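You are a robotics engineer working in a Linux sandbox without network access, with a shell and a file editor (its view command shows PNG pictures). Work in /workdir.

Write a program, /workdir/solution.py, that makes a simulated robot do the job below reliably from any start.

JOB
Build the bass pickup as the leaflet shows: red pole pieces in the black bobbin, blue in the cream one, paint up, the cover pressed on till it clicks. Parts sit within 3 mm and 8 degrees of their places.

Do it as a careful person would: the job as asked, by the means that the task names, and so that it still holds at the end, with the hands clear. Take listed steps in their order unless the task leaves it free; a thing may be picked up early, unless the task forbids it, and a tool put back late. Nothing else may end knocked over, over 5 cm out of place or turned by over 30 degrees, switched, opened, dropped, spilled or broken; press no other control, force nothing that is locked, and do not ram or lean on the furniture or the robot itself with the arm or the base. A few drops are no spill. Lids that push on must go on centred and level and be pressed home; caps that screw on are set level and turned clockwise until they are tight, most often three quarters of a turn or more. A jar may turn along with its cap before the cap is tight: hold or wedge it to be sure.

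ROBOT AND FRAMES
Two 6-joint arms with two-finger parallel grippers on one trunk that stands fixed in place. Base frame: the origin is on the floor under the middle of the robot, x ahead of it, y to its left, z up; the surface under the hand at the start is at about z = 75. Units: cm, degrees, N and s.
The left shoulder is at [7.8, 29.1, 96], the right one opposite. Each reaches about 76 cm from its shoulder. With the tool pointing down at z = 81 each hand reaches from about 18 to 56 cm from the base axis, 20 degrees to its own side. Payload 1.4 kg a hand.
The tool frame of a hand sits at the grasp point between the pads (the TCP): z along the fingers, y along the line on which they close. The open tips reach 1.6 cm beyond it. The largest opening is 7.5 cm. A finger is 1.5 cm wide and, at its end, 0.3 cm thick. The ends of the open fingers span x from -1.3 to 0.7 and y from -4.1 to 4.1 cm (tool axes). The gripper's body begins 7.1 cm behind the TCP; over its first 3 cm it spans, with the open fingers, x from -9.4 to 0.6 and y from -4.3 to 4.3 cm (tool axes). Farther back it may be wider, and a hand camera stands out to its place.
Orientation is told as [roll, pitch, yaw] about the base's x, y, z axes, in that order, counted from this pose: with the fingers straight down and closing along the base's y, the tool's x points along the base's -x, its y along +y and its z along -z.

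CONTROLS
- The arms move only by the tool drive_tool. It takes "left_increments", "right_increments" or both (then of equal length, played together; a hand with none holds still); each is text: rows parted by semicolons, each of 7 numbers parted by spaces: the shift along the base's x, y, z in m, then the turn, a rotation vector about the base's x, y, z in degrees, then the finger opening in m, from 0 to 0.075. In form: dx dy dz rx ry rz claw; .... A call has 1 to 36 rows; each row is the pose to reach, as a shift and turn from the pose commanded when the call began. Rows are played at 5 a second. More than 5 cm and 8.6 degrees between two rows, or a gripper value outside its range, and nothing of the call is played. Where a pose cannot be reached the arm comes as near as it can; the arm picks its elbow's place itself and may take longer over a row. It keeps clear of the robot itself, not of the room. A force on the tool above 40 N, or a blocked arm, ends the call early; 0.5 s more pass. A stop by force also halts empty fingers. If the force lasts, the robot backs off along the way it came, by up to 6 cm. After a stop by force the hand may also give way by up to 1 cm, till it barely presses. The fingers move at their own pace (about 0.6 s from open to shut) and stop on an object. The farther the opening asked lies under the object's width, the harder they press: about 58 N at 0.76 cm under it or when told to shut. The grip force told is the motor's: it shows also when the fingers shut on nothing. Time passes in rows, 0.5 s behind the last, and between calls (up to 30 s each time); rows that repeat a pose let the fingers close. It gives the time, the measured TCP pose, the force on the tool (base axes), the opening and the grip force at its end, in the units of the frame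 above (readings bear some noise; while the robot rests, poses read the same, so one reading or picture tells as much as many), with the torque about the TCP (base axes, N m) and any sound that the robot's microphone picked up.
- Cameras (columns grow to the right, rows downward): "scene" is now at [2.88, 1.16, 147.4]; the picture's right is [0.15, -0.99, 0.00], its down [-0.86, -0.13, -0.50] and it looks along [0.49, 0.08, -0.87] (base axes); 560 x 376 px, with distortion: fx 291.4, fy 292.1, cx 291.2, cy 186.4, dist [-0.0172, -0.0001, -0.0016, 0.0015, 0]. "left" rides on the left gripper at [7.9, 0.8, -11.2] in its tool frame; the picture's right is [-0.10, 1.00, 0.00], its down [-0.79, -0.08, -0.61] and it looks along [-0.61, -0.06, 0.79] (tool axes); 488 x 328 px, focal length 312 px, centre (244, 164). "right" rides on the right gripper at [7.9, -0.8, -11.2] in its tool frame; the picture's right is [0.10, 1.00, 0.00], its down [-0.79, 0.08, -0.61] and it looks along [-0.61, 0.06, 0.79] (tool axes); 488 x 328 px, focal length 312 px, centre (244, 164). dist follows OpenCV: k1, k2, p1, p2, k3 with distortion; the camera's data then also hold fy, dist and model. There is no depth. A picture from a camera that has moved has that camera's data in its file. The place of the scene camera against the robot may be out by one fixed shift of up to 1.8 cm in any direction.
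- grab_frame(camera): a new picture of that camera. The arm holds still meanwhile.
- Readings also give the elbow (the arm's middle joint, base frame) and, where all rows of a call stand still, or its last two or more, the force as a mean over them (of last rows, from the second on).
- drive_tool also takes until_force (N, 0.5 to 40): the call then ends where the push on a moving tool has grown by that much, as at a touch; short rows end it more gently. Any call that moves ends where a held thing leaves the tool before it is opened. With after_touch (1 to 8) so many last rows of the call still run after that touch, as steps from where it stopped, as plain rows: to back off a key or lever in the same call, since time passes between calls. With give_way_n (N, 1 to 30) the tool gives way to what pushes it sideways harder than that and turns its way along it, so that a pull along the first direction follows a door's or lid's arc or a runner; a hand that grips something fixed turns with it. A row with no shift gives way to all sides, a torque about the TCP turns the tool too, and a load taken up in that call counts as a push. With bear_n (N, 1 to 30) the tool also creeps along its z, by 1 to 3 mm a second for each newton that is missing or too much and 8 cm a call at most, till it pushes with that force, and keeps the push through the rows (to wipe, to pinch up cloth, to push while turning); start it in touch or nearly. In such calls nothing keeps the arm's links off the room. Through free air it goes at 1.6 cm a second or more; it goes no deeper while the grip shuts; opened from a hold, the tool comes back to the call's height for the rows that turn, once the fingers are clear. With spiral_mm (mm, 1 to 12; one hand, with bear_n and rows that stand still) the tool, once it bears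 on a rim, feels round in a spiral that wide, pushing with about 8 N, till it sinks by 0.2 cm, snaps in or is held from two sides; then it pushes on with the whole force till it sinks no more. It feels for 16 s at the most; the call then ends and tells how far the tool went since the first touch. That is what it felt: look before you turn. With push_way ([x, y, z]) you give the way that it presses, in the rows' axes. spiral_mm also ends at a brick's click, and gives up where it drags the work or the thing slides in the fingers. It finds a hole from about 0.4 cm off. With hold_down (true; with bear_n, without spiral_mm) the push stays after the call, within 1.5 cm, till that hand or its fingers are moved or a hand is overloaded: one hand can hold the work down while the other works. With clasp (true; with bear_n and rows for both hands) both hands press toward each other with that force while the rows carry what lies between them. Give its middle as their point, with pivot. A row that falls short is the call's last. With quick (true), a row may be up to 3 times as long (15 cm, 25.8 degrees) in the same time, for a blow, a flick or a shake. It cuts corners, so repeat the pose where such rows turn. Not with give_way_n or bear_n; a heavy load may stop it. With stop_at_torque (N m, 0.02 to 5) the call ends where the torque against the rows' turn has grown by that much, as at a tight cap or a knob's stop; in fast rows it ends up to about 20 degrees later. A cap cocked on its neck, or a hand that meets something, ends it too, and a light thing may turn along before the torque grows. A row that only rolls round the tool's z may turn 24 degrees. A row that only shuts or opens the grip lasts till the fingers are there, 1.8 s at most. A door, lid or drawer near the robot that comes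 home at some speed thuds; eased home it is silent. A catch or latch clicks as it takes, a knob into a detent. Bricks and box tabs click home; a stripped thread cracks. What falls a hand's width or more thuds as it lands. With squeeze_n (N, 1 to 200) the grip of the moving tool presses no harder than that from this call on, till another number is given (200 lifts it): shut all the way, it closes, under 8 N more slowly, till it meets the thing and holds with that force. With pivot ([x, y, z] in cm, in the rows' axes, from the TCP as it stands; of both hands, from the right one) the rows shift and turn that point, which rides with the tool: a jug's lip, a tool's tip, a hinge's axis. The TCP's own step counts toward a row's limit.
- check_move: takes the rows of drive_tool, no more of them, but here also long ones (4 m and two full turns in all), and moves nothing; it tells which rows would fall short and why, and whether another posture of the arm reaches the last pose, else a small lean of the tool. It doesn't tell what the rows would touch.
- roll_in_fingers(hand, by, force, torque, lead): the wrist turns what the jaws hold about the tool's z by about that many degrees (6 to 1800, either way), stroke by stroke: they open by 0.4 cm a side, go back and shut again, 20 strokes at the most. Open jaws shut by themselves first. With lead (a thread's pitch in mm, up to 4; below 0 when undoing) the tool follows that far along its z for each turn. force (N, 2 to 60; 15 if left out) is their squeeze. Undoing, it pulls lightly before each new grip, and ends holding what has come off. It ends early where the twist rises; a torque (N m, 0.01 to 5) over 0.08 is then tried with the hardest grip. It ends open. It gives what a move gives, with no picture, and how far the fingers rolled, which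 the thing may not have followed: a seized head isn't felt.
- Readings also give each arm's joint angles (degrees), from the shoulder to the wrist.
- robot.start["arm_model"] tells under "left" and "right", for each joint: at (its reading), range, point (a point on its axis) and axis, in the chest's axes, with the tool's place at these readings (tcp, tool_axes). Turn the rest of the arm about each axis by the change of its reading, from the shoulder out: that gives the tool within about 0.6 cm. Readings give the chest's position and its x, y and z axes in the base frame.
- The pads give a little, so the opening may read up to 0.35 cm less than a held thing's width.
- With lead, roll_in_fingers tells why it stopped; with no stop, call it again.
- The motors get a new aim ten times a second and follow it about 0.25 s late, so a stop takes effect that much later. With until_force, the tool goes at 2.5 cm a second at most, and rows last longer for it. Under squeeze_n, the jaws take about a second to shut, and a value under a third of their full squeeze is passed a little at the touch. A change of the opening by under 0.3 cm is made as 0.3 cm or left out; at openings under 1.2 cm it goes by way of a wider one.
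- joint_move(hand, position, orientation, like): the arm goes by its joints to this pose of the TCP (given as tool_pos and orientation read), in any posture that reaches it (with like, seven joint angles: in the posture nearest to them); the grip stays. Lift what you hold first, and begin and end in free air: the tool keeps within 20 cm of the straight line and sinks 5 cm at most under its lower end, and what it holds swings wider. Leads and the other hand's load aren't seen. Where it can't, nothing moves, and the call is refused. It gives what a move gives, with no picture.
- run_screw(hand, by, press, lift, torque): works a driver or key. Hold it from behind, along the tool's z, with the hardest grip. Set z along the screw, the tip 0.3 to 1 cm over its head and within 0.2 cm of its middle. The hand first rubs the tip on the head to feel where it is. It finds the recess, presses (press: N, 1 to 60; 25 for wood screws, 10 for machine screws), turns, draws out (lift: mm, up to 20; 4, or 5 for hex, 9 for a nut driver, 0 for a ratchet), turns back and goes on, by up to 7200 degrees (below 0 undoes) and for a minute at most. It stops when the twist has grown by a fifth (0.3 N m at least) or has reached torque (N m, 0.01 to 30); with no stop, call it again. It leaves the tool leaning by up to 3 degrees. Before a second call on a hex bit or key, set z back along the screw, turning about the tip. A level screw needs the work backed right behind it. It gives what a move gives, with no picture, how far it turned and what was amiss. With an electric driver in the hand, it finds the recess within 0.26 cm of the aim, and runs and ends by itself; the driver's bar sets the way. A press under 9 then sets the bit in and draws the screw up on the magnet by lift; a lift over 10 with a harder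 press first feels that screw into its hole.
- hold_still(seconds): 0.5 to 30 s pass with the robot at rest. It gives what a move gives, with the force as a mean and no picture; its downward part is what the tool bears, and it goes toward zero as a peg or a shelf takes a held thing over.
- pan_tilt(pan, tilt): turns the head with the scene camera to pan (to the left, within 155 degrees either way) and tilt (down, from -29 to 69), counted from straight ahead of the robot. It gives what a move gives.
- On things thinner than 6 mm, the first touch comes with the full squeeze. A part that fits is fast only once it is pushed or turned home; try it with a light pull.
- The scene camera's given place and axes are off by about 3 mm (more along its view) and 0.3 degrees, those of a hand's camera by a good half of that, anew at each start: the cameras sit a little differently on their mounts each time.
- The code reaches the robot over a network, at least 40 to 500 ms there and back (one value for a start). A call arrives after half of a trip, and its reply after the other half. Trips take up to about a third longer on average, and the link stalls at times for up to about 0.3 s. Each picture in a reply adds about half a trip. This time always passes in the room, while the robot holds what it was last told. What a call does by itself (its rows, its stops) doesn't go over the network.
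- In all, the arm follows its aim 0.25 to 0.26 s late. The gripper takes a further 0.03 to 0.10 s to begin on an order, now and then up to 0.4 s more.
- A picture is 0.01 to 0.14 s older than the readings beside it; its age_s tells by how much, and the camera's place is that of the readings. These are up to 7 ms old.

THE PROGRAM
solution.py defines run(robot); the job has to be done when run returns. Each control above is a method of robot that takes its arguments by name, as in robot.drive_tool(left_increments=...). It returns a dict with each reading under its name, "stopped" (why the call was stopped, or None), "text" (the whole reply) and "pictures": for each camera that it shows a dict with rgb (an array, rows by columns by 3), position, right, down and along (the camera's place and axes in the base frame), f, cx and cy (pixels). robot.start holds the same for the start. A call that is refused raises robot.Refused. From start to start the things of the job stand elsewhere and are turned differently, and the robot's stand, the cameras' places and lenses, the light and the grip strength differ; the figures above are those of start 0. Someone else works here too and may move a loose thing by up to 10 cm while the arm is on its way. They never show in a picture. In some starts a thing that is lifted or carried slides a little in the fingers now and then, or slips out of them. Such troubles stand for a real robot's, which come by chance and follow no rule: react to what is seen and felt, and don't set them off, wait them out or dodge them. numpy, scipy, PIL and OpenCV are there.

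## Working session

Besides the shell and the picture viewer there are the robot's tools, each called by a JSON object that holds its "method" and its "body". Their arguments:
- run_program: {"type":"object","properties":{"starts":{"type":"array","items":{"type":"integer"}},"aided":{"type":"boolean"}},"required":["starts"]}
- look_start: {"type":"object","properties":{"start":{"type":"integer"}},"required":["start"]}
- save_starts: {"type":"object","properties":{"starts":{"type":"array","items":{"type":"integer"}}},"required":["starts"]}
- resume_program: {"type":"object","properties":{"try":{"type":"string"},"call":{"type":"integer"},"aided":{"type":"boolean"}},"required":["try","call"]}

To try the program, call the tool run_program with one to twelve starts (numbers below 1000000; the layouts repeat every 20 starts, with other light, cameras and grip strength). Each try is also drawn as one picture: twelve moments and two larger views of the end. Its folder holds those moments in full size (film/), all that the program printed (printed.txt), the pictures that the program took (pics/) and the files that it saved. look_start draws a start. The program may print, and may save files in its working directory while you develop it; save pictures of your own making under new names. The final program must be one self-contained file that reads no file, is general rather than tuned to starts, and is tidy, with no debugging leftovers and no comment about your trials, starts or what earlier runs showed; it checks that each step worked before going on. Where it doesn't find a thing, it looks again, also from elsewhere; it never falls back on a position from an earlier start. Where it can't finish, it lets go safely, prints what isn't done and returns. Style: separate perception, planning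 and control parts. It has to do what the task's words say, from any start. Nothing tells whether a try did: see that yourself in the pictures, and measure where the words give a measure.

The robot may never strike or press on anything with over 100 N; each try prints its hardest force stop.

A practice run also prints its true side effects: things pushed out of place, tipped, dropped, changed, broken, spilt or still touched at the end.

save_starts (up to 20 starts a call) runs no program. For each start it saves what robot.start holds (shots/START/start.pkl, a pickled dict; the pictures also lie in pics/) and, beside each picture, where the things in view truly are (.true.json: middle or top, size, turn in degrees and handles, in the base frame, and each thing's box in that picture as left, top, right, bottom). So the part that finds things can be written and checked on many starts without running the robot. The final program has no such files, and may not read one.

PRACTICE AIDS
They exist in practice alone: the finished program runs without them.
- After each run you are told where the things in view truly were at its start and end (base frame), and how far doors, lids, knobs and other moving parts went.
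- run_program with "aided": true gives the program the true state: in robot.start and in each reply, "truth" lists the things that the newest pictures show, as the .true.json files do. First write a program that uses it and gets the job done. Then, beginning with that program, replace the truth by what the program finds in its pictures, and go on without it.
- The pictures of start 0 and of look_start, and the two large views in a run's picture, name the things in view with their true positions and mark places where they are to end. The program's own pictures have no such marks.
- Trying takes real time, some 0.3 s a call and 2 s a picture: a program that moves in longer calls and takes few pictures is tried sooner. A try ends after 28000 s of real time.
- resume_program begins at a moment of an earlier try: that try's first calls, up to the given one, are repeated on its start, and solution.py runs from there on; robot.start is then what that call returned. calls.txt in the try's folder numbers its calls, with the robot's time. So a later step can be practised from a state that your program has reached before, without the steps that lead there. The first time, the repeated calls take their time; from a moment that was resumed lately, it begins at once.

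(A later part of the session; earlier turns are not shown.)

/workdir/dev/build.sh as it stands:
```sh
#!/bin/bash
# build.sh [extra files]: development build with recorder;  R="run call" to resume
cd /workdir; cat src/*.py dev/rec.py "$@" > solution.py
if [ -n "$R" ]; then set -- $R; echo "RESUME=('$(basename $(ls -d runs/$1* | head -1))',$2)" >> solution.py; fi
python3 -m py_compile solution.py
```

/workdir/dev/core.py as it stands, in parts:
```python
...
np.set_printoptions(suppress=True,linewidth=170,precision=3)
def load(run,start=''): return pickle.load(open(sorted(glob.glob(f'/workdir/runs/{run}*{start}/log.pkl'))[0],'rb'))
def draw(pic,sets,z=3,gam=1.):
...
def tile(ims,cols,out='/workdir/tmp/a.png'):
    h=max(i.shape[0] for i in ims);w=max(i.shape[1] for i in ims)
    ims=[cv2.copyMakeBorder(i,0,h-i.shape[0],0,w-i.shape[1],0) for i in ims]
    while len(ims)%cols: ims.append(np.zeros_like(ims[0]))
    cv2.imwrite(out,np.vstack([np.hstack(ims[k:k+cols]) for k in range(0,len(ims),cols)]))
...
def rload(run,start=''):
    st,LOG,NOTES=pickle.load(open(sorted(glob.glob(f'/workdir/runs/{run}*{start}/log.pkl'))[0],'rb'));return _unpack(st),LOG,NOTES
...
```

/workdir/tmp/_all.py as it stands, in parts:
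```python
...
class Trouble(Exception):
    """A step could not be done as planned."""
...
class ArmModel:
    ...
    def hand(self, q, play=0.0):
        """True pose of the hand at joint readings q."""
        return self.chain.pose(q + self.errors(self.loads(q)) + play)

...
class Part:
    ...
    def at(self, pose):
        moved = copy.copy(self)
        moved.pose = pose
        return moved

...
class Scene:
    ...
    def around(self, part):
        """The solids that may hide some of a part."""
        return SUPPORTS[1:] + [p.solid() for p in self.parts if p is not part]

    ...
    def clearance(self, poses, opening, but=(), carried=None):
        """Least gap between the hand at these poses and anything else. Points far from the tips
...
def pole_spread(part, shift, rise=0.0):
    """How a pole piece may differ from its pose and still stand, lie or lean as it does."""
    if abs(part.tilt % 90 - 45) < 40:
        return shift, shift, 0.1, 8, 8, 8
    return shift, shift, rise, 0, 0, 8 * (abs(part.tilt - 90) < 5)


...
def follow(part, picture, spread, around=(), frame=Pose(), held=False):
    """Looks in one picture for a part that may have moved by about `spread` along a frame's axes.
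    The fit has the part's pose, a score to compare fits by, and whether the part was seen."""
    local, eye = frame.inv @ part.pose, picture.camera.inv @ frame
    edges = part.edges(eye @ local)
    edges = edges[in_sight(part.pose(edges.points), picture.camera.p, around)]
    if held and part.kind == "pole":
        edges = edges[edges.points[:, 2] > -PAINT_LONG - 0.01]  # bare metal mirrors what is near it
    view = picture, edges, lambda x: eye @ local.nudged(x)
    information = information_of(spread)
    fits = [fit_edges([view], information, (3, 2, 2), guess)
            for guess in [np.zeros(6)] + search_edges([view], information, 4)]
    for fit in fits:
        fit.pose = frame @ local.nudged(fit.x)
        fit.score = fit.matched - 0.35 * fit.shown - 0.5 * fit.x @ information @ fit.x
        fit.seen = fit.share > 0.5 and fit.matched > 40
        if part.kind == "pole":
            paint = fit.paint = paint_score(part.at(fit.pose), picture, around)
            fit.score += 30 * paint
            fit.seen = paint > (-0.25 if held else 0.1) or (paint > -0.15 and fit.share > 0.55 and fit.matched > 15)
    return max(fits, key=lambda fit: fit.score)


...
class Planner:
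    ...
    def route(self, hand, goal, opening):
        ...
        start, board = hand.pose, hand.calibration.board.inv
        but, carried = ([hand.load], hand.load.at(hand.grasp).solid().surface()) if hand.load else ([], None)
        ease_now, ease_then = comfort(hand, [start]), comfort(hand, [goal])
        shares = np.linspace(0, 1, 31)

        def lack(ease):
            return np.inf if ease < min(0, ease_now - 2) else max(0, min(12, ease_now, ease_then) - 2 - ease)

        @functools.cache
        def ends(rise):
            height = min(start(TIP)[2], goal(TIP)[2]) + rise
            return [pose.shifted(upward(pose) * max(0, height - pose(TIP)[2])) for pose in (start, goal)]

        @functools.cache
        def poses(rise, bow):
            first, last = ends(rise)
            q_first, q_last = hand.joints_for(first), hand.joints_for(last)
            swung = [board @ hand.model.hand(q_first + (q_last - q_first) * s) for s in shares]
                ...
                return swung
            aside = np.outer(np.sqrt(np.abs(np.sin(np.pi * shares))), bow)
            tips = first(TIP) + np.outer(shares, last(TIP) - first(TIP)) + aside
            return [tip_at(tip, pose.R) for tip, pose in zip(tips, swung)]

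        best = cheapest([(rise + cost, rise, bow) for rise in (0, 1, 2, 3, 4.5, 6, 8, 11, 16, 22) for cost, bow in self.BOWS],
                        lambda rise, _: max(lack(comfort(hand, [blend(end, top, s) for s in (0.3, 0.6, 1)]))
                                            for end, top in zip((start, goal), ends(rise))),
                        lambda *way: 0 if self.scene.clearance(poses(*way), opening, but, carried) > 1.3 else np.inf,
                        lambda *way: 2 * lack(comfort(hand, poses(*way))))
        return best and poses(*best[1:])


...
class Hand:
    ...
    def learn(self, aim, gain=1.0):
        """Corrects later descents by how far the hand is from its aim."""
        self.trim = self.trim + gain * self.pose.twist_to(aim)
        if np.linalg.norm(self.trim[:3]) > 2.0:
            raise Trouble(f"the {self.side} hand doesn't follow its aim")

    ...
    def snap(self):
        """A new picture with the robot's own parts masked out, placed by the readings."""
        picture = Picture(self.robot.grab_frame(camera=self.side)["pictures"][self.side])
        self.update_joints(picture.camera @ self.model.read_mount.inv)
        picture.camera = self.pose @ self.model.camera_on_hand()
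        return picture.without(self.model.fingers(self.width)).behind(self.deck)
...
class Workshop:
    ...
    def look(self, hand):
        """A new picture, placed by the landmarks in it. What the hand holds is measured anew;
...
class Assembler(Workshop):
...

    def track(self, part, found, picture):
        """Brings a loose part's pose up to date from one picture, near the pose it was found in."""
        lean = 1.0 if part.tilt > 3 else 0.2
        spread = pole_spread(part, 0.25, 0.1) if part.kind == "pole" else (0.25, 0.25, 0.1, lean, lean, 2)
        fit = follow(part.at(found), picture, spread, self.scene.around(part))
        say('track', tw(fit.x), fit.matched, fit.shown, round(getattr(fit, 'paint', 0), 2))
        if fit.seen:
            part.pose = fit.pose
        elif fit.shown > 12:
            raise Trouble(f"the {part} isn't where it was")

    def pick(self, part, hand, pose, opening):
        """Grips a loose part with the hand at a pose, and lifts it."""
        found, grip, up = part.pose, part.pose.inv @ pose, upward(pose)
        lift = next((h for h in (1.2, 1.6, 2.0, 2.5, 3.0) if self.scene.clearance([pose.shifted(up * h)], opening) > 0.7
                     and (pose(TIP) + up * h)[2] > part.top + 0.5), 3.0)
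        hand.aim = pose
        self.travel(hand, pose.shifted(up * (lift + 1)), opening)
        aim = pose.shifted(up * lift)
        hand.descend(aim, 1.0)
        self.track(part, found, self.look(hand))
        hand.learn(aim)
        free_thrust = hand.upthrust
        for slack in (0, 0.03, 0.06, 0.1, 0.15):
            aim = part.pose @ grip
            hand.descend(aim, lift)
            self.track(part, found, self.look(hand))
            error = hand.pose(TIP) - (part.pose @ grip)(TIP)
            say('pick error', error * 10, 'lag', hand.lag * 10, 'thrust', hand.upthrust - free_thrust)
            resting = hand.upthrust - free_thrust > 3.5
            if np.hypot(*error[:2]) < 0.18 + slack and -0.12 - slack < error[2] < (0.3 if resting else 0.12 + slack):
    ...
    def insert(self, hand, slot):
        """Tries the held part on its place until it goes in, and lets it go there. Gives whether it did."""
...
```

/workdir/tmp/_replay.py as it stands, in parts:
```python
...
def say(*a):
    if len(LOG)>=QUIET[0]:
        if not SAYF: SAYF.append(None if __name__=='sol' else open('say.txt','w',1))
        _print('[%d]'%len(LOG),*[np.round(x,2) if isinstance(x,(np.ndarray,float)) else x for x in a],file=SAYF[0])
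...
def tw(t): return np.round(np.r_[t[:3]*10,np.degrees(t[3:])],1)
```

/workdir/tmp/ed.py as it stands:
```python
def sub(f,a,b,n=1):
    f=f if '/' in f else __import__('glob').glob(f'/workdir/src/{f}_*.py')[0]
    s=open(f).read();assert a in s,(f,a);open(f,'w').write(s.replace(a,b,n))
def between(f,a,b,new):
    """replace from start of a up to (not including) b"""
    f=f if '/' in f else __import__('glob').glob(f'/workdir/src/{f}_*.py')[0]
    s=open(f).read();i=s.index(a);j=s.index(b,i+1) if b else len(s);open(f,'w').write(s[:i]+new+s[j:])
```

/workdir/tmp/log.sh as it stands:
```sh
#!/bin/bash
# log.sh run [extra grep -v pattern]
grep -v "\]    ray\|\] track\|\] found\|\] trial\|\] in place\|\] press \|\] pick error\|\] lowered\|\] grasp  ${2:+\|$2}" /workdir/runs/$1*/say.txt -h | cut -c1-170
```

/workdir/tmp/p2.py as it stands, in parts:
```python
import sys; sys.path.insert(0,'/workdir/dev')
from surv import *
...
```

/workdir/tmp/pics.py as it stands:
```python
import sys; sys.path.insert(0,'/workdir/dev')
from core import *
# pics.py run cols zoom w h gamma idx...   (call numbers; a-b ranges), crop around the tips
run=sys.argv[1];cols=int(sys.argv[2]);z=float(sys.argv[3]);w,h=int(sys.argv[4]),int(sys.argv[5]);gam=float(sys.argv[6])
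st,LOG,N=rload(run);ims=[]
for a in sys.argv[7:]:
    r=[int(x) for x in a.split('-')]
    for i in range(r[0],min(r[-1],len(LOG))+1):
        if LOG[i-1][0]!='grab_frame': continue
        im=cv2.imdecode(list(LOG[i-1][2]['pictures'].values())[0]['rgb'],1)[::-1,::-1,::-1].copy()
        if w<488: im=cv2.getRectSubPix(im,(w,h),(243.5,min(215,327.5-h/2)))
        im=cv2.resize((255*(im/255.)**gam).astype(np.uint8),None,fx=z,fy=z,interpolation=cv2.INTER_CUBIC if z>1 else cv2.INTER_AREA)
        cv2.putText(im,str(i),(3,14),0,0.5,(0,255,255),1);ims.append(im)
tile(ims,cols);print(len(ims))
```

{"method": "run_program", "body": {"starts": [35,31,20,1,12,14]}}

```text
start 35: the program ran to its end; ended at 1276 s after 534 calls; force stops 0; side effects: none; picture: runs/026_start35/film.png
truly, at the start (base frame, cm): wound bobbin middle [61.5, 22.0, 76.7], turned -160.0 degrees; pole piece middle [54.8, 20.3, 77.0], turned -27.0 degrees; pole piece middle [48.1, 27.1, 76.1], turned 110.0 degrees; pole piece middle [56.9, 13.6, 77.0], turned -124.0 degrees; pole piece middle [56.1, 9.7, 77.0], turned 117.0 degrees; wound bobbin middle [47.5, 21.9, 76.6], turned 155.0 degrees; pole piece middle [60.8, -4.2, 75.5], turned -90.0 degrees; pole piece middle [42.6, -29.2, 75.5], turned 179.0 degrees; pole piece middle [37.4, -13.7, 76.1], turned 132.0 degrees; pole piece middle [37.5, -19.9, 75.5], turned 90.0 degrees; pickup cover middle [51.1, -29.9, 76.8], turned 34.0 degrees; pickup baseplate middle [49.2, -2.0, 76.9], turned -90.0 degrees; pickup work board middle [49.2, -2.0, 75.9], turned -90.0 degrees
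truly, at the end (base frame, cm): wound bobbin middle [50.4, -2.0, 76.8], turned 90.0 degrees; pole piece middle [50.4, -2.9, 77.3], turned -52.0 degrees; pole piece middle [50.4, -4.8, 77.3], turned 76.0 degrees; pole piece middle [50.4, -1.0, 77.3], turned -142.0 degrees; pole piece middle [50.4, 0.9, 77.3], turned 78.0 degrees; wound bobbin middle [48.0, -2.0, 76.8], turned 90.0 degrees; pole piece middle [60.8, -4.2, 75.5], turned -90.0 degrees; pole piece middle [48.0, -3.0, 77.3], turned -89.0 degrees
truly, parts that move: adding machine total key slides from 0 (shut) to 3 (open) mm: -0 at the start, -0 to -0 on the way, -0 at the end; adding machine zero key slides from 0 (shut) to 3 (open) mm: -0 at the start, -0 to -0 on the way, -0 at the end; adding machine one key slides from 0 (shut) to 3 (open) mm: -0 at the start, -0 to -0 on the way, -0 at the end
[202] the blue pole isn't where it was.
[313] the blue pole isn't where it was.
[324] the blue pole isn't where it was.
[379] the blue pole isn't where it was.
[390] the blue pole isn't where it was.
[401] the blue pole isn't where it was.
[456] the blue pole isn't where it was.
[467] the blue pole isn't where it was.
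[478] the blue pole isn't where it was.
[533] the blue pole isn't where it was.
Not done: blue pole not fitted, black cover not fitted, cover not latched.

start 31: the program ran to its end; ended at 1108 s after 511 calls; force stops 0; side effects: none; picture: runs/026_start31/film.png
truly, at the start (base frame, cm): wound bobbin middle [35.5, 23.4, 76.6], turned -15.0 degrees; pole piece middle [31.8, 32.3, 76.1], turned -90.0 degrees; pole piece middle [36.7, 27.7, 77.0], turned -170.0 degrees; pole piece middle [23.9, 22.7, 77.0], turned -132.0 degrees; pole piece middle [23.2, 12.5, 76.1], turned 98.0 degrees; wound bobbin middle [45.7, 19.5, 76.2], turned -94.0 degrees; pole piece middle [24.1, -6.3, 77.0], turned -75.0 degrees; pole piece middle [44.6, -19.1, 77.0], turned 69.0 degrees; pole piece middle [22.8, -18.5, 76.1], turned -167.0 degrees; pole piece middle [22.6, -14.7, 75.5], turned 90.0 degrees; pickup cover middle [31.4, -27.0, 76.6], turned -27.0 degrees; pickup baseplate middle [34.2, 3.0, 76.9], turned -90.0 degrees; pickup work board middle [34.2, 3.0, 75.9], turned -90.0 degrees; paper roll middle [52.5, 20.5, 77.8], turned 180.0 degrees; pickup leaflet middle [56.0, -8.7, 88.1], turned -90.0 degrees; staple strip middle [53.0, 29.0, 75.5], turned -90.0 degrees
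truly, at the end (base frame, cm): wound bobbin middle [35.3, 3.0, 76.8], turned -90.0 degrees; pole piece middle [35.4, 2.0, 77.3], turned -167.0 degrees; pole piece middle [35.3, 0.1, 77.3], turned 106.0 degrees; pole piece middle [35.4, 3.9, 77.3], turned -173.0 degrees; pole piece middle [35.3, 5.8, 77.3], turned 74.0 degrees; wound bobbin middle [32.9, 3.0, 76.8], turned -90.0 degrees; pole piece middle [32.9, 4.0, 77.3], turned -36.0 degrees; pole piece middle [32.9, 5.9, 77.3], turned 122.0 degrees; pole piece middle [32.9, 2.1, 77.3], turned -140.0 degrees; pole piece middle [33.0, 0.2, 77.3], turned -70.0 degrees; pickup cover middle [34.2, 3.0, 77.3], turned 90.0 degrees; staple strip middle [53.0, 29.0, 75.5], turned -90.0 degrees; letter middle [56.8, -45.0, 75.2], turned -178.0 degrees; letter middle [56.8, -45.0, 75.1], turned 180.0 degrees; label cassette middle [57.0, 52.0, 77.4], turned -90.0 degrees; paper roll middle [52.5, 20.5, 77.8], turned 180.0 degrees
truly, parts that move: hole punch lever turns from 0 (shut) to 34 (open) degrees: -0 at the start, -0 to -0 on the way, -0 at the end
[70] no free way for the left hand.
[76] no free way for the left hand.
[126] no free way for the left hand.
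[132] no free way for the left hand.
[138] no free way for the left hand.
The pickup is built.

start 20: the program ran to its end; ended at 777 s after 336 calls; force stops 0; side effects: none; picture: runs/026_start20/film.png
truly, at the start (base frame, cm): wound bobbin middle [29.4, 22.7, 76.6], turned -90.0 degrees; pole piece middle [26.9, 30.5, 77.0], turned 100.0 degrees; pole piece middle [41.4, 26.6, 76.1], turned -142.0 degrees; pole piece middle [24.2, 14.9, 77.0], turned -175.0 degrees; wound bobbin middle [23.1, 37.5, 76.2], turned 108.0 degrees; pole piece middle [31.6, -19.3, 76.1], turned -46.0 degrees; pole piece middle [23.4, 9.0, 77.0], turned 75.0 degrees; pole piece middle [20.9, -20.0, 76.1], turned 56.0 degrees; pole piece middle [24.7, -16.9, 77.0], turned -112.0 degrees; pickup cover middle [33.2, -8.5, 77.0], turned -90.0 degrees; pickup baseplate middle [29.2, 8.0, 76.9], turned -90.0 degrees; pickup work board middle [29.2, 8.0, 75.9], turned -90.0 degrees; pickup leaflet middle [49.6, -0.4, 88.1], turned -92.0 degrees; paper roll middle [47.5, 25.5, 77.8], turned 180.0 degrees; staple strip middle [48.0, 34.0, 75.5], turned -90.0 degrees
truly, at the end (base frame, cm): wound bobbin middle [30.4, 8.0, 76.8], turned -90.0 degrees; pole piece middle [30.4, 10.9, 77.3], turned 36.0 degrees; pole piece middle [30.4, 5.2, 77.3], turned 24.0 degrees; pole piece middle [30.4, 7.1, 77.3], turned 76.0 degrees; pole piece middle [30.4, 9.0, 77.3], turned 154.0 degrees; wound bobbin middle [28.0, 8.0, 76.8], turned 90.0 degrees; pole piece middle [28.1, 10.9, 77.3], turned -19.0 degrees; pole piece middle [28.0, 7.1, 77.3], turned 46.0 degrees; pole piece middle [28.0, 5.1, 77.3], turned 19.0 degrees; pole piece middle [28.0, 9.0, 77.3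], turned -37.0 degrees; pickup cover middle [29.2, 8.0, 77.3], turned -90.0 degrees; staple strip middle [48.0, 34.0, 75.5], turned -90.0 degrees; paper roll middle [47.5, 25.5, 77.8], turned 180.0 degrees; letter middle [51.8, -40.0, 75.2], turned -178.0 degrees; letter middle [51.8, -40.0, 75.1], turned 180.0 degrees; wad of receipts middle [33.0, -72.0, 75.4], turned -76.0 degrees
truly, parts that move: adding machine plus key slides from 0 (shut) to 3 (open) mm: -0 at the start, -0 to -0 on the way, -0 at the end
[277] the black cover isn't where it was.
The pickup is built.

start 1: the program ran to its end; ended at 820 s after 407 calls; force stops 0; side effects: none; picture: runs/026_start1/film.png
truly, at the start (base frame, cm): wound bobbin middle [44.4, 26.4, 76.3], turned -98.0 degrees; pole piece middle [51.2, 26.3, 76.1], turned -39.0 degrees; pole piece middle [53.8, 21.5, 77.0], turned 98.0 degrees; pole piece middle [40.3, 17.2, 77.0], turned 171.0 degrees; pole piece middle [59.1, 2.5, 77.0], turned 28.0 degrees; wound bobbin middle [50.0, 14.5, 76.6], turned -90.0 degrees; pole piece middle [38.8, -9.5, 77.0], turned -16.0 degrees; pole piece middle [37.6, -3.8, 75.5], turned 87.0 degrees; pole piece middle [43.5, -31.9, 76.1], turned 131.0 degrees; pole piece middle [60.8, -11.5, 75.5], turned 88.0 degrees; pickup cover middle [53.2, -18.5, 77.0], turned -90.0 degrees; pickup baseplate middle [49.2, -2.0, 76.9], turned -90.0 degrees; pickup work board middle [49.2, -2.0, 75.9], turned -90.0 degrees; pickup leaflet middle [70.0, -11.0, 88.1], turned -90.0 degrees
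truly, at the end (base frame, cm): wound bobbin middle [50.4, -2.0, 76.8], turned 90.0 degrees; pole piece middle [50.3, -4.9, 77.3], turned -71.0 degrees; pole piece middle [50.3, -3.0, 77.3], turned 70.0 degrees; pole piece middle [50.3, -1.1, 77.3], turned 157.0 degrees; pole piece middle [50.3, 0.9, 77.3], turned -7.0 degrees; wound bobbin middle [48.1, -2.0, 76.8], turned -90.0 degrees; pole piece middle [48.1, -1.1, 77.3], turned 16.0 degrees; pole piece middle [48.0, 0.8, 77.3], turned 170.0 degrees; pole piece middle [48.0, -3.0, 77.3], turned 135.0 degrees; pickup cover middle [49.2, -2.0, 77.3], turned -90.0 degrees
truly, parts that move: adding machine plus key slides from 0 (shut) to 3 (open) mm: -0 at the start, -0 to -0 on the way, -0 at the end; adding machine seven key slides from 0 (shut) to 3 (open) mm: -0 at the start, -0 to -0 on the way, -0 at the end
The pickup is built.

start 12: the program ran to its end; ended at 587 s after 218 calls; force stops 0; side effects: none; picture: runs/026_start12/film.png
truly, at the start (base frame, cm): wound bobbin middle [46.4, 24.2, 76.1], turned 96.0 degrees; pole piece middle [23.9, 24.3, 77.0], turned -81.0 degrees; pole piece middle [34.2, 32.9, 76.1], turned 130.0 degrees; pole piece middle [27.2, 27.0, 77.0], turned -16.0 degrees; pole piece middle [27.0, 9.7, 77.0], turned -144.0 degrees; wound bobbin middle [27.3, 36.0, 75.6], turned 57.0 degrees; pole piece middle [25.2, -21.2, 77.0], turned 164.0 degrees; pole piece middle [22.6, -0.7, 76.1], turned 49.0 degrees; pole piece middle [43.4, -21.5, 77.0], turned -20.0 degrees; pole piece middle [44.4, 0.0, 77.0], turned 175.0 degrees; pickup cover middle [34.2, -26.7, 76.6], turned -97.0 degrees; pickup baseplate middle [34.2, 3.0, 76.9], turned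 -90.0 degrees; pickup work board middle [34.2, 3.0, 75.9], turned -90.0 degrees; paper roll middle [52.5, 20.5, 77.8], turned 180.0 degrees; pickup leaflet middle [55.7, -10.5, 88.1], turned -93.0 degrees; staple strip middle [53.0, 29.0, 75.5], turned -90.0 degrees
truly, at the end (base frame, cm): wound bobbin middle [46.4, 24.2, 76.1], turned 96.0 degrees; pole piece middle [23.9, 24.3, 77.0], turned -81.0 degrees; pole piece middle [34.2, 32.9, 76.1], turned 130.0 degrees; pole piece middle [27.2, 27.0, 77.0], turned -16.0 degrees; pole piece middle [27.0, 9.7, 77.0], turned -144.0 degrees; wound bobbin middle [27.3, 36.0, 75.6], turned 57.0 degrees; pole piece middle [25.2, -21.2, 77.0], turned 164.0 degrees; pole piece middle [22.6, -0.7, 76.1], turned 49.0 degrees; pole piece middle [43.4, -21.5, 77.0], turned -20.0 degrees; pole piece middle [44.4, 0.0, 77.0], turned 175.0 degrees; pickup cover middle [34.2, -26.7, 76.6], turned -97.0 degrees; staple strip middle [53.0, 29.0, 75.5], turned -90.0 degrees; paper roll middle [52.5, 20.5, 77.8], turned 180.0 degrees; pencil middle [59.0, 42.3, 75.3], turned -90.0 degrees; pencil middle [59.0, 39.9, 75.3], turned -90.0 degrees; pencil middle [59.0, 44.7, 75.3], turned -90.0 degrees
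truly, parts that move: adding machine zero key slides from 0 (shut) to 3 (open) mm: -0 at the start, -0 to -0 on the way, -0 at the end; adding machine one key slides from 0 (shut) to 3 (open) mm: -0 at the start, -0 to -0 on the way, -0 at the end
[61] no free way for the left hand.
[67] no free way for the left hand.
[105] no free way for the left hand.
[111] no free way for the left hand.
[117] no free way for the left hand.
[161] no free way for the left hand.
[167] no free way for the left hand.
[173] no free way for the left hand.
[217] no free way for the left hand.
Not done: black bobbin not fitted, cream bobbin not fitted, red pole not fitted, red pole not fitted, red pole not fitted, red pole not fitted, blue pole not fitted, blue pole not fitted, blue pole not fitted, blue pole not fitted, black cover not fitted, cover not latched.

start 14: the program ran to its end; ended at 793 s after 421 calls; force stops 0; side effects: none; picture: runs/026_start14/film.png
truly, at the start (base frame, cm): wound bobbin middle [42.8, 15.2, 76.6], turned -13.0 degrees; pole piece middle [25.8, 12.6, 77.0], turned -144.0 degrees; pole piece middle [28.3, 27.0, 76.1], turned 100.0 degrees; pole piece middle [41.0, 22.7, 77.0], turned -158.0 degrees; pole piece middle [25.1, -0.7, 77.0], turned 117.0 degrees; wound bobbin middle [35.0, 14.5, 76.6], turned -90.0 degrees; pole piece middle [31.9, -29.2, 75.5], turned 176.0 degrees; pole piece middle [23.9, -17.9, 77.0], turned -85.0 degrees; pole piece middle [22.5, -26.3, 75.5], turned -90.0 degrees; pole piece middle [31.3, -32.5, 76.1], turned 55.0 degrees; pickup cover middle [38.2, -18.5, 77.0], turned -90.0 degrees; pickup baseplate middle [34.2, -2.0, 76.9], turned -90.0 degrees; pickup work board middle [34.2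, -2.0, 75.9], turned -90.0 degrees; paper roll middle [52.5, 15.5, 77.8], turned 180.0 degrees; pickup leaflet middle [55.7, -11.4, 88.1], turned -90.0 degrees; staple strip middle [53.0, 24.0, 75.5], turned -90.0 degrees
truly, at the end (base frame, cm): wound bobbin middle [35.5, -2.1, 76.8], turned -90.0 degrees; pole piece middle [35.4, -1.1, 77.3], turned -179.0 degrees; pole piece middle [35.5, -4.9, 77.3], turned -1.0 degrees; pole piece middle [35.5, -3.0, 77.3], turned 135.0 degrees; pole piece middle [35.4, 0.8, 77.3], turned 100.0 degrees; wound bobbin middle [33.1, -2.1, 76.8], turned -90.0 degrees; pole piece middle [33.1, -1.1, 77.3], turned -43.0 degrees; pole piece middle [33.1, -4.9, 77.3], turned 115.0 degrees; pickup cover middle [34.2, -2.0, 77.3], turned -90.0 degrees; staple strip middle [53.0, 24.0, 75.5], turned -90.0 degrees; letter middle [56.8, -50.0, 75.2], turned -178.0 degrees; letter middle [56.8, -50.0, 75.1], turned 180.0 degrees; paper roll middle [52.5, 15.5, 77.8], turned 180.0 degrees
truly, parts that move: adding machine total key slides from 0 (shut) to 3 (open) mm: -0 at the start, -0 to -0 on the way, -0 at the end; adding machine zero key slides from 0 (shut) to 3 (open) mm: -0 at the start, -0 to -0 on the way, -0 at the end
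The pickup is built.
```

```bash
cd /workdir && tmp/log.sh 026_start12 | head -8; echo; tmp/log.sh 026_start31 | sed -n 3,32p; echo; tmp/log.sh 026_start35 PECK | awk -F'[][]' '$2>=190 && $2<=335'; python3 tmp/pics.py 026_start35 4 0.75 488 328 0.8 196-202 304-324
```

```text
[5] LOOK 284 327 [ 3.8  0.9  2.1  0.3  0.2 -0.2]
[7] LOOK 230 252 [ 0.1 -5.2 -0.5 -0.6  0.2  0.1]
[19] LOOK 286 312 [ 1.4 -1.4  3.9  0.1  0.1  0.1]
[26] LOOK 273 317 [ 0.   2.6 -3.2 -0.5 -0.5 -0.1]
[49] LOOK 0 0 [ 0. -0. -0. -0.  0.  0.]
[55] LOOK 0 0 [ 0. -0. -0. -0.  0. -0.]
[61] PLAN black bobbin [12.2  21.11  0.11] left 97.8 yaw 101 pitch 11 roll 23 3.6
[61] TROUBLE Trying again: no free way for the left hand. ['fetch', 'pick', 'travel']

[49] PLAN black bobbin [ 1.29 20.4   0.6 ] left 1.82 yaw -15 pitch 0 roll 0 3.6
[65] PECK [-0.1  -0.11 10.62] sunk 5.12 lag 0.45 [-0.3 -0.  -0.1] aim [0. 0.]
[70] PLAN cream bobbin [11.54 16.5   0.11] left 134.37 yaw 93 pitch 23 roll 16 3.6
[70] TROUBLE Trying again: no free way for the left hand. ['fetch', 'pick', 'travel']
[76] LOOK 11 15 [-0.1  1.1 -0.1  0.2  0.1  0. ]
[76] inspected cream bobbin [11.58 16.46  0.27] [ 0.04 -0.04  0.16] 40 [ 0.64 -0.04  0.77] 0.62
[76] PLAN cream bobbin [11.58 16.46  0.27] left 136.64 yaw -90 pitch -20 roll -10 3.6
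[76] TROUBLE Trying again: no free way for the left hand. ['fetch', 'pick', 'travel']
[126] PLAN cream bobbin [11.54 16.41  0.13] left 155.23 yaw 93 pitch 24 roll 16 3.6
[126] TROUBLE Trying again: no free way for the left hand. ['fetch', 'pick', 'travel']
[132] LOOK 11 16 [ 0.1  1.  -0.1  0.1  0.   0.1]
[132] inspected cream bobbin [11.57 16.49  0.15] [0.03 0.08 0.02] 38 [ 0.62 -0.04  0.78] 0.61
[132] PLAN cream bobbin [11.57 16.49  0.15] left 153.96 yaw 92 pitch 23 roll 14 3.6
[132] TROUBLE Trying again: no free way for the left hand. ['fetch', 'pick', 'travel']
[138] LOOK 11 15 [-0.1  1.1 -0.   0.2  0.  -0. ]
[138] inspected cream bobbin [11.5  16.46  0.14] [-0.07 -0.02 -0.01] 39 [ 0.62 -0.06  0.78] 0.58
[138] PLAN cream bobbin [11.5  16.46  0.14] left 154.71 yaw -86 pitch -28 roll -15 2.95
[138] TROUBLE Trying again: no free way for the left hand. ['fetch', 'pick', 'travel']
[188] PLAN cream bobbin [11.51 16.45  0.15] left 174.63 yaw -88 pitch -30 roll -11 3.6
[195] grasp SLID [-1.6  0.6  2.8 -3.  -0.7 -0.6] 64 85 0 0 33 [-1.6  0.6  2.8 -3.  -0.7 -0.6] 2.52
[198] set down [ 7.27 12.47  1.68] 27 pitch -27.93
[203] LOOK 118 190 [-2.  -3.9 -3.2 -0.   0.5 -0.4]
[203] down -0.33 28 0.11
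[211] inspected cream bobbin [ 6.74 12.71  0.6 ] [ 0.09  0.59 -0.18] 0 [0. 0. 1.] 0.91
[211] PLAN cream bobbin [ 6.74 12.71  0.6 ] left 6.23 yaw -95 pitch 0 roll 0 3.6
[225] grasp SLID [ 0.5  0.1  2.5  0.3 -0.5  0. ] 149 176 0 70 87 [ 0.5  0.1  2.5  0.3 -0.5  0. ] 2.27
[227] PECK [-0.17  0.36 10.2 ] sunk 5.69 lag -0.53 [ 0.1 -0.  -0.3] aim [0. 0.]
[232] PLAN red pole [ 2.54 24.72  1.05] left 2.38 yaw -4 pitch 0 roll 0 2.3
[248] PECK [-0.25 -0.1   5.13] sunk 6.86 lag -0.23 [-0.2  0.1  0.3] aim [0. 0.]
[253] PLAN red pole [-2.38 29.3   0.05] left 1.98 yaw 5 pitch 0 roll 0 2.3

[197] LOOK 174 200 [ 0.   3.  -3.   0.1 -0.2  0.1]
[197] inspected blue pole [11.64 -2.31 -0.53] [-0.02 -0.24 -0.  ] 90 [ 1.    0.03 -0.  ] 0.79
[197] PLAN blue pole [11.64 -2.31 -0.53] right 67.59 yaw 2 pitch -37 roll 0 2.3
[202] TROUBLE Trying again: the blue pole isn't where it was. ['fetch', 'pick', 'track']
[208] inspected blue pole [11.65 -1.97 -0.53] [ 0.01  0.27 -0.04] 90 [ 1.   -0.04 -0.  ] 0.77
[214] inspected blue pole [ -6.6  -27.23  -0.53] [-0.01  0.01 -0.  ] 90 [-0.03 -1.   -0.  ] 0.86
[214] PLAN blue pole [ -6.6  -27.23  -0.53] right 67.76 yaw -91 pitch 38 roll 0 2.3
[224] set down [  1.07 -17.58   2.14] 6 pitch -51.94
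[229] down 0.0 6 0.39
[237] inspected blue pole [  0.89 -17.69   1.05] [-0.12  0.05 -0.05] 0 [ 0. -0.  1.] 0.86
[237] PLAN blue pole [  0.89 -17.69   1.05] right 9.13 yaw 13 pitch -20 roll 0 2.3
[266] inspected blue pole [-11.73 -17.88  -0.53] [-0.    0.02 -0.  ] 90 [-1.   -0.01 -0.  ] 0.86
[266] PLAN blue pole [-11.73 -17.88  -0.53] right 81.2 yaw 1 pitch -43 roll 0 2.3
[276] set down [-6.92 -5.08  2.14] 6 pitch 47.26
[281] down 0.32 6 0.58
[289] inspected blue pole [-7.03 -5.04  1.05] [-0.05 -0.   -0.36] 0 [ 0. -0.  1.] 0.86
[289] PLAN blue pole [-7.03 -5.04  1.05] right 11.96 yaw 32 pitch -20 roll 0 2.3
[310] PLAN blue pole [11.65 -1.97 -0.53] right 85.22 yaw -2 pitch -37 roll 0 2.3
[313] TROUBLE Trying again: the blue pole isn't where it was. ['fetch', 'pick', 'track']
[319] LOOK 149 181 [ 0.7  2.4 -4.8  0.5 -0.   0. ]
[319] inspected blue pole [11.68 -2.13 -0.53] [ 0.04 -0.16 -0.  ] 90 [ 1.   -0.01  0.  ] 0.75
[319] PLAN blue pole [11.68 -2.13 -0.53] right 101.59 yaw -1 pitch -34 roll 0 2.3
[324] TROUBLE Trying again: the blue pole isn't where it was. ['fetch', 'pick', 'track']
12
```

View /workdir/tmp/a.png

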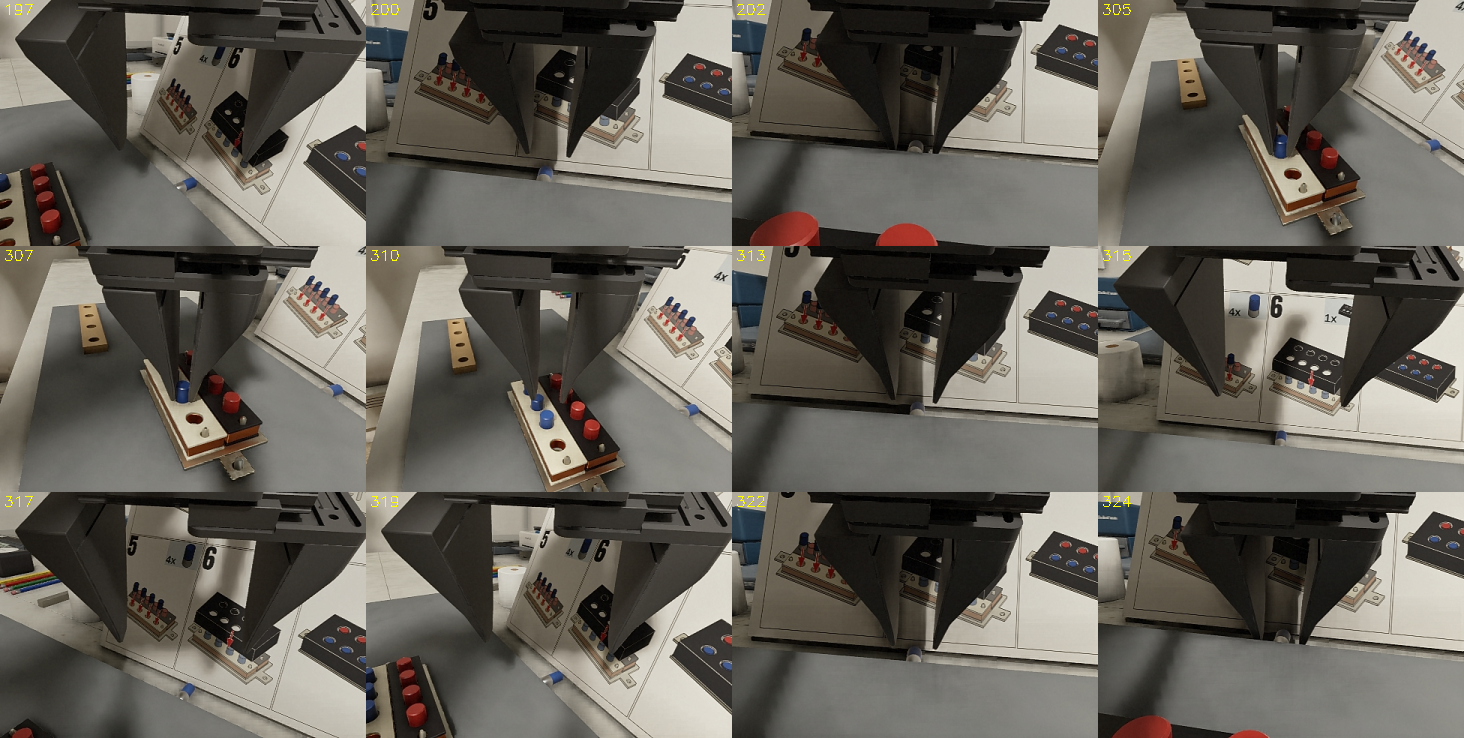

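```bash
cd /workdir && grep -h -B1 "TROUBLE.*track" runs/026*/say.txt | grep "\] track" | cut -c1-100; cat > tmp/e8.py <<'EOF'
import sys; sys.path.insert(0,'/workdir/tmp')
from ed import *
sub('g','lambda *way: 0 if self.scene.clearance(poses(*way), opening, but, carried) > 1.3 else np.inf,','lambda *way: tightness(self.scene.clearance(poses(*way), opening, but, carried)),')
sub('g','''        @functools.cache
        def ends(rise):''','''        def tightness(gap):
            return 25 * max(0, 1.3 - gap) if gap > 0.25 else np.inf

        @functools.cache
        def ends(rise):''')
between('j','    def track(self, part, found, picture):','    def pick(','''    def track(self, part, found, picture):
        """Brings a loose part's pose up to date from one picture, near the pose it was found in.
        Gives False if the picture speaks against its being there."""
        lean = 1.0 if part.tilt > 3 else 0.2
        spread = pole_spread(part, 0.25, 0.1) if part.kind == "pole" else (0.25, 0.25, 0.1, lean, lean, 2)
        fit = follow(part.at(found), picture, spread, self.scene.around(part))
        say('track', tw(fit.x), fit.matched, fit.shown, round(getattr(fit, 'paint', 0), 2))
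        if fit.seen:
            part.pose = fit.pose
        return fit.seen or fit.shown < 60

''')
sub('j','''        self.track(part, found, self.look(hand))
        hand.learn(aim)
''','''        if not self.track(part, found, self.look(hand)):
            raise Trouble(f"the {part} isn't where it was")
        hand.learn(aim)
''')
EOF
python3 tmp/e8.py; grep -h "\] track" runs/026_start35/say.txt | tail -22 | cut -c1-80
```

```text
[277] track [ 1.1 -1.3 -0.2  0.  -0.   2.2] 24 253 0
[202] track [-0.5 -1.9  0.5  0.  -0.  -3.8] 56 61 -0.24
[313] track [ 0.4 -2.   0.1  0.  -0.   4.1] 50 65 -0.26
[324] track [-0.1 -1.9  0.2  0.  -0.   2.6] 51 62 -0.23
[379] track [ 0.9  0.7  1.   0.  -0.  -2.7] 52 58 -0.17
[390] track [-0.3 -2.5  0.4 -0.  -0.   2.6] 48 58 -0.22
[401] track [-0.4 -1.8  0.5 -0.  -0.  -1.1] 51 60 -0.25
[456] track [-0.2 -1.3  0.5 -0.  -0.  -2.3] 49 60 -0.23
[467] track [-0.7 -1.4  0.5 -0.  -0.  -0.9] 59 61 -0.24
[478] track [-0.4 -1.4  0.4 -0.  -0.  -2. ] 53 60 -0.26
[533] track [-0.1 -1.6  0.4 -0.  -0.  -1.7] 51 60 -0.24
[242] track [-0.2  1.2  0.4  0.  -0.   0. ] 77 80 0.87
[269] track [-2.9  0.6  0.8  0.  -0.  -2.3] 65 79 0.41
[271] track [-3.2  0.5  0.8  0.  -0.  -1.4] 65 80 0.31
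[292] track [-0.  -0.3  0.3  0.   0.   0. ] 79 80 0.86
[294] track [-0.2 -0.5  0.5  0.   0.   0. ] 75 80 0.88
[313] track [ 0.4 -2.   0.1  0.  -0.   4.1] 50 65 -0.26
[322] track [-0.2 -1.1  0.1  0.  -0.   3.6] 58 67 -0.1
[324] track [-0.1 -1.9  0.2  0.  -0.   2.6] 51 62 -0.23
[377] track [ 1.3  1.5  0.8  0.  -0.  -2.8] 55 62 0.51
[379] track [ 0.9  0.7  1.   0.  -0.  -2.7] 52 58 -0.17
[388] track [-0.7 -1.   0.5 -0.  -0.   6.1] 56 66 0.61
[390] track [-0.3 -2.5  0.4 -0.  -0.   2.6] 48 58 -0.22
[399] track [ 0.1 -0.3  0.   0.  -0.   3.4] 57 67 0.24
[401] track [-0.4 -1.8  0.5 -0.  -0.  -1.1] 51 60 -0.25
[454] track [ 0.3  0.6  0.1  0.  -0.   3.4] 58 65 0.27
[456] track [-0.2 -1.3  0.5 -0.  -0.  -2.3] 49 60 -0.23
[465] track [-0.   0.2  0.2  0.  -0.   3.7] 58 67 -0.05
[467] track [-0.7 -1.4  0.5 -0.  -0.  -0.9] 59 61 -0.24
[476] track [ 0.3 -0.4  0.   0.  -0.   2.9] 55 65 0.11
[478] track [-0.4 -1.4  0.4 -0.  -0.  -2. ] 53 60 -0.26
[531] track [ 0.4  0.4  0.   0.  -0.   3.7] 57 65 0.14
[533] track [-0.1 -1.6  0.4 -0.  -0.  -1.7] 51 60 -0.24
```

```bash
cd /workdir && python3 - <<'EOF'
import sys; sys.path.insert(0,'/workdir/tmp')
from ed import *
sub('f','''            fit.seen = paint > (-0.25 if held else 0.1) or (paint > -0.15 and fit.share > 0.55 and fit.matched > 15)''','''            outlined = fit.share > (0.55 if paint > -0.15 else 0.75) and fit.matched > (15 if paint > -0.15 else 35)
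            fit.seen = outlined or paint > (-0.25 if held else 0.1)''')
EOF
dev/build.sh; cat > tmp/end.py <<'EOF'
# last picture(s) of each try of a run
import sys,glob; sys.path.insert(0,'/workdir/dev')
from core import *
ims=[]
for d in sorted(glob.glob(f'/workdir/runs/{sys.argv[1]}*')):
    st,LOG,N=rload(d.split('/')[-1]+'/../'+d.split('/')[-1]) if 0 else pickle.load(open(d+'/log.pkl','rb'))
    r=[r for n,k,r in LOG if n=='grab_frame'][-2];im=cv2.imdecode(list(r['pictures'].values())[0]['rgb'],1)[::-1,::-1,::-1][170:,110:378].copy()
    im=(255*(im/255.)**.7).astype(np.uint8);cv2.putText(im,d.split('_')[-1],(3,14),0,0.5,(0,255,255),1);ims.append(im)
tile(ims,4)
EOF
python3 tmp/end.py 026
```

```text
(no output)
```

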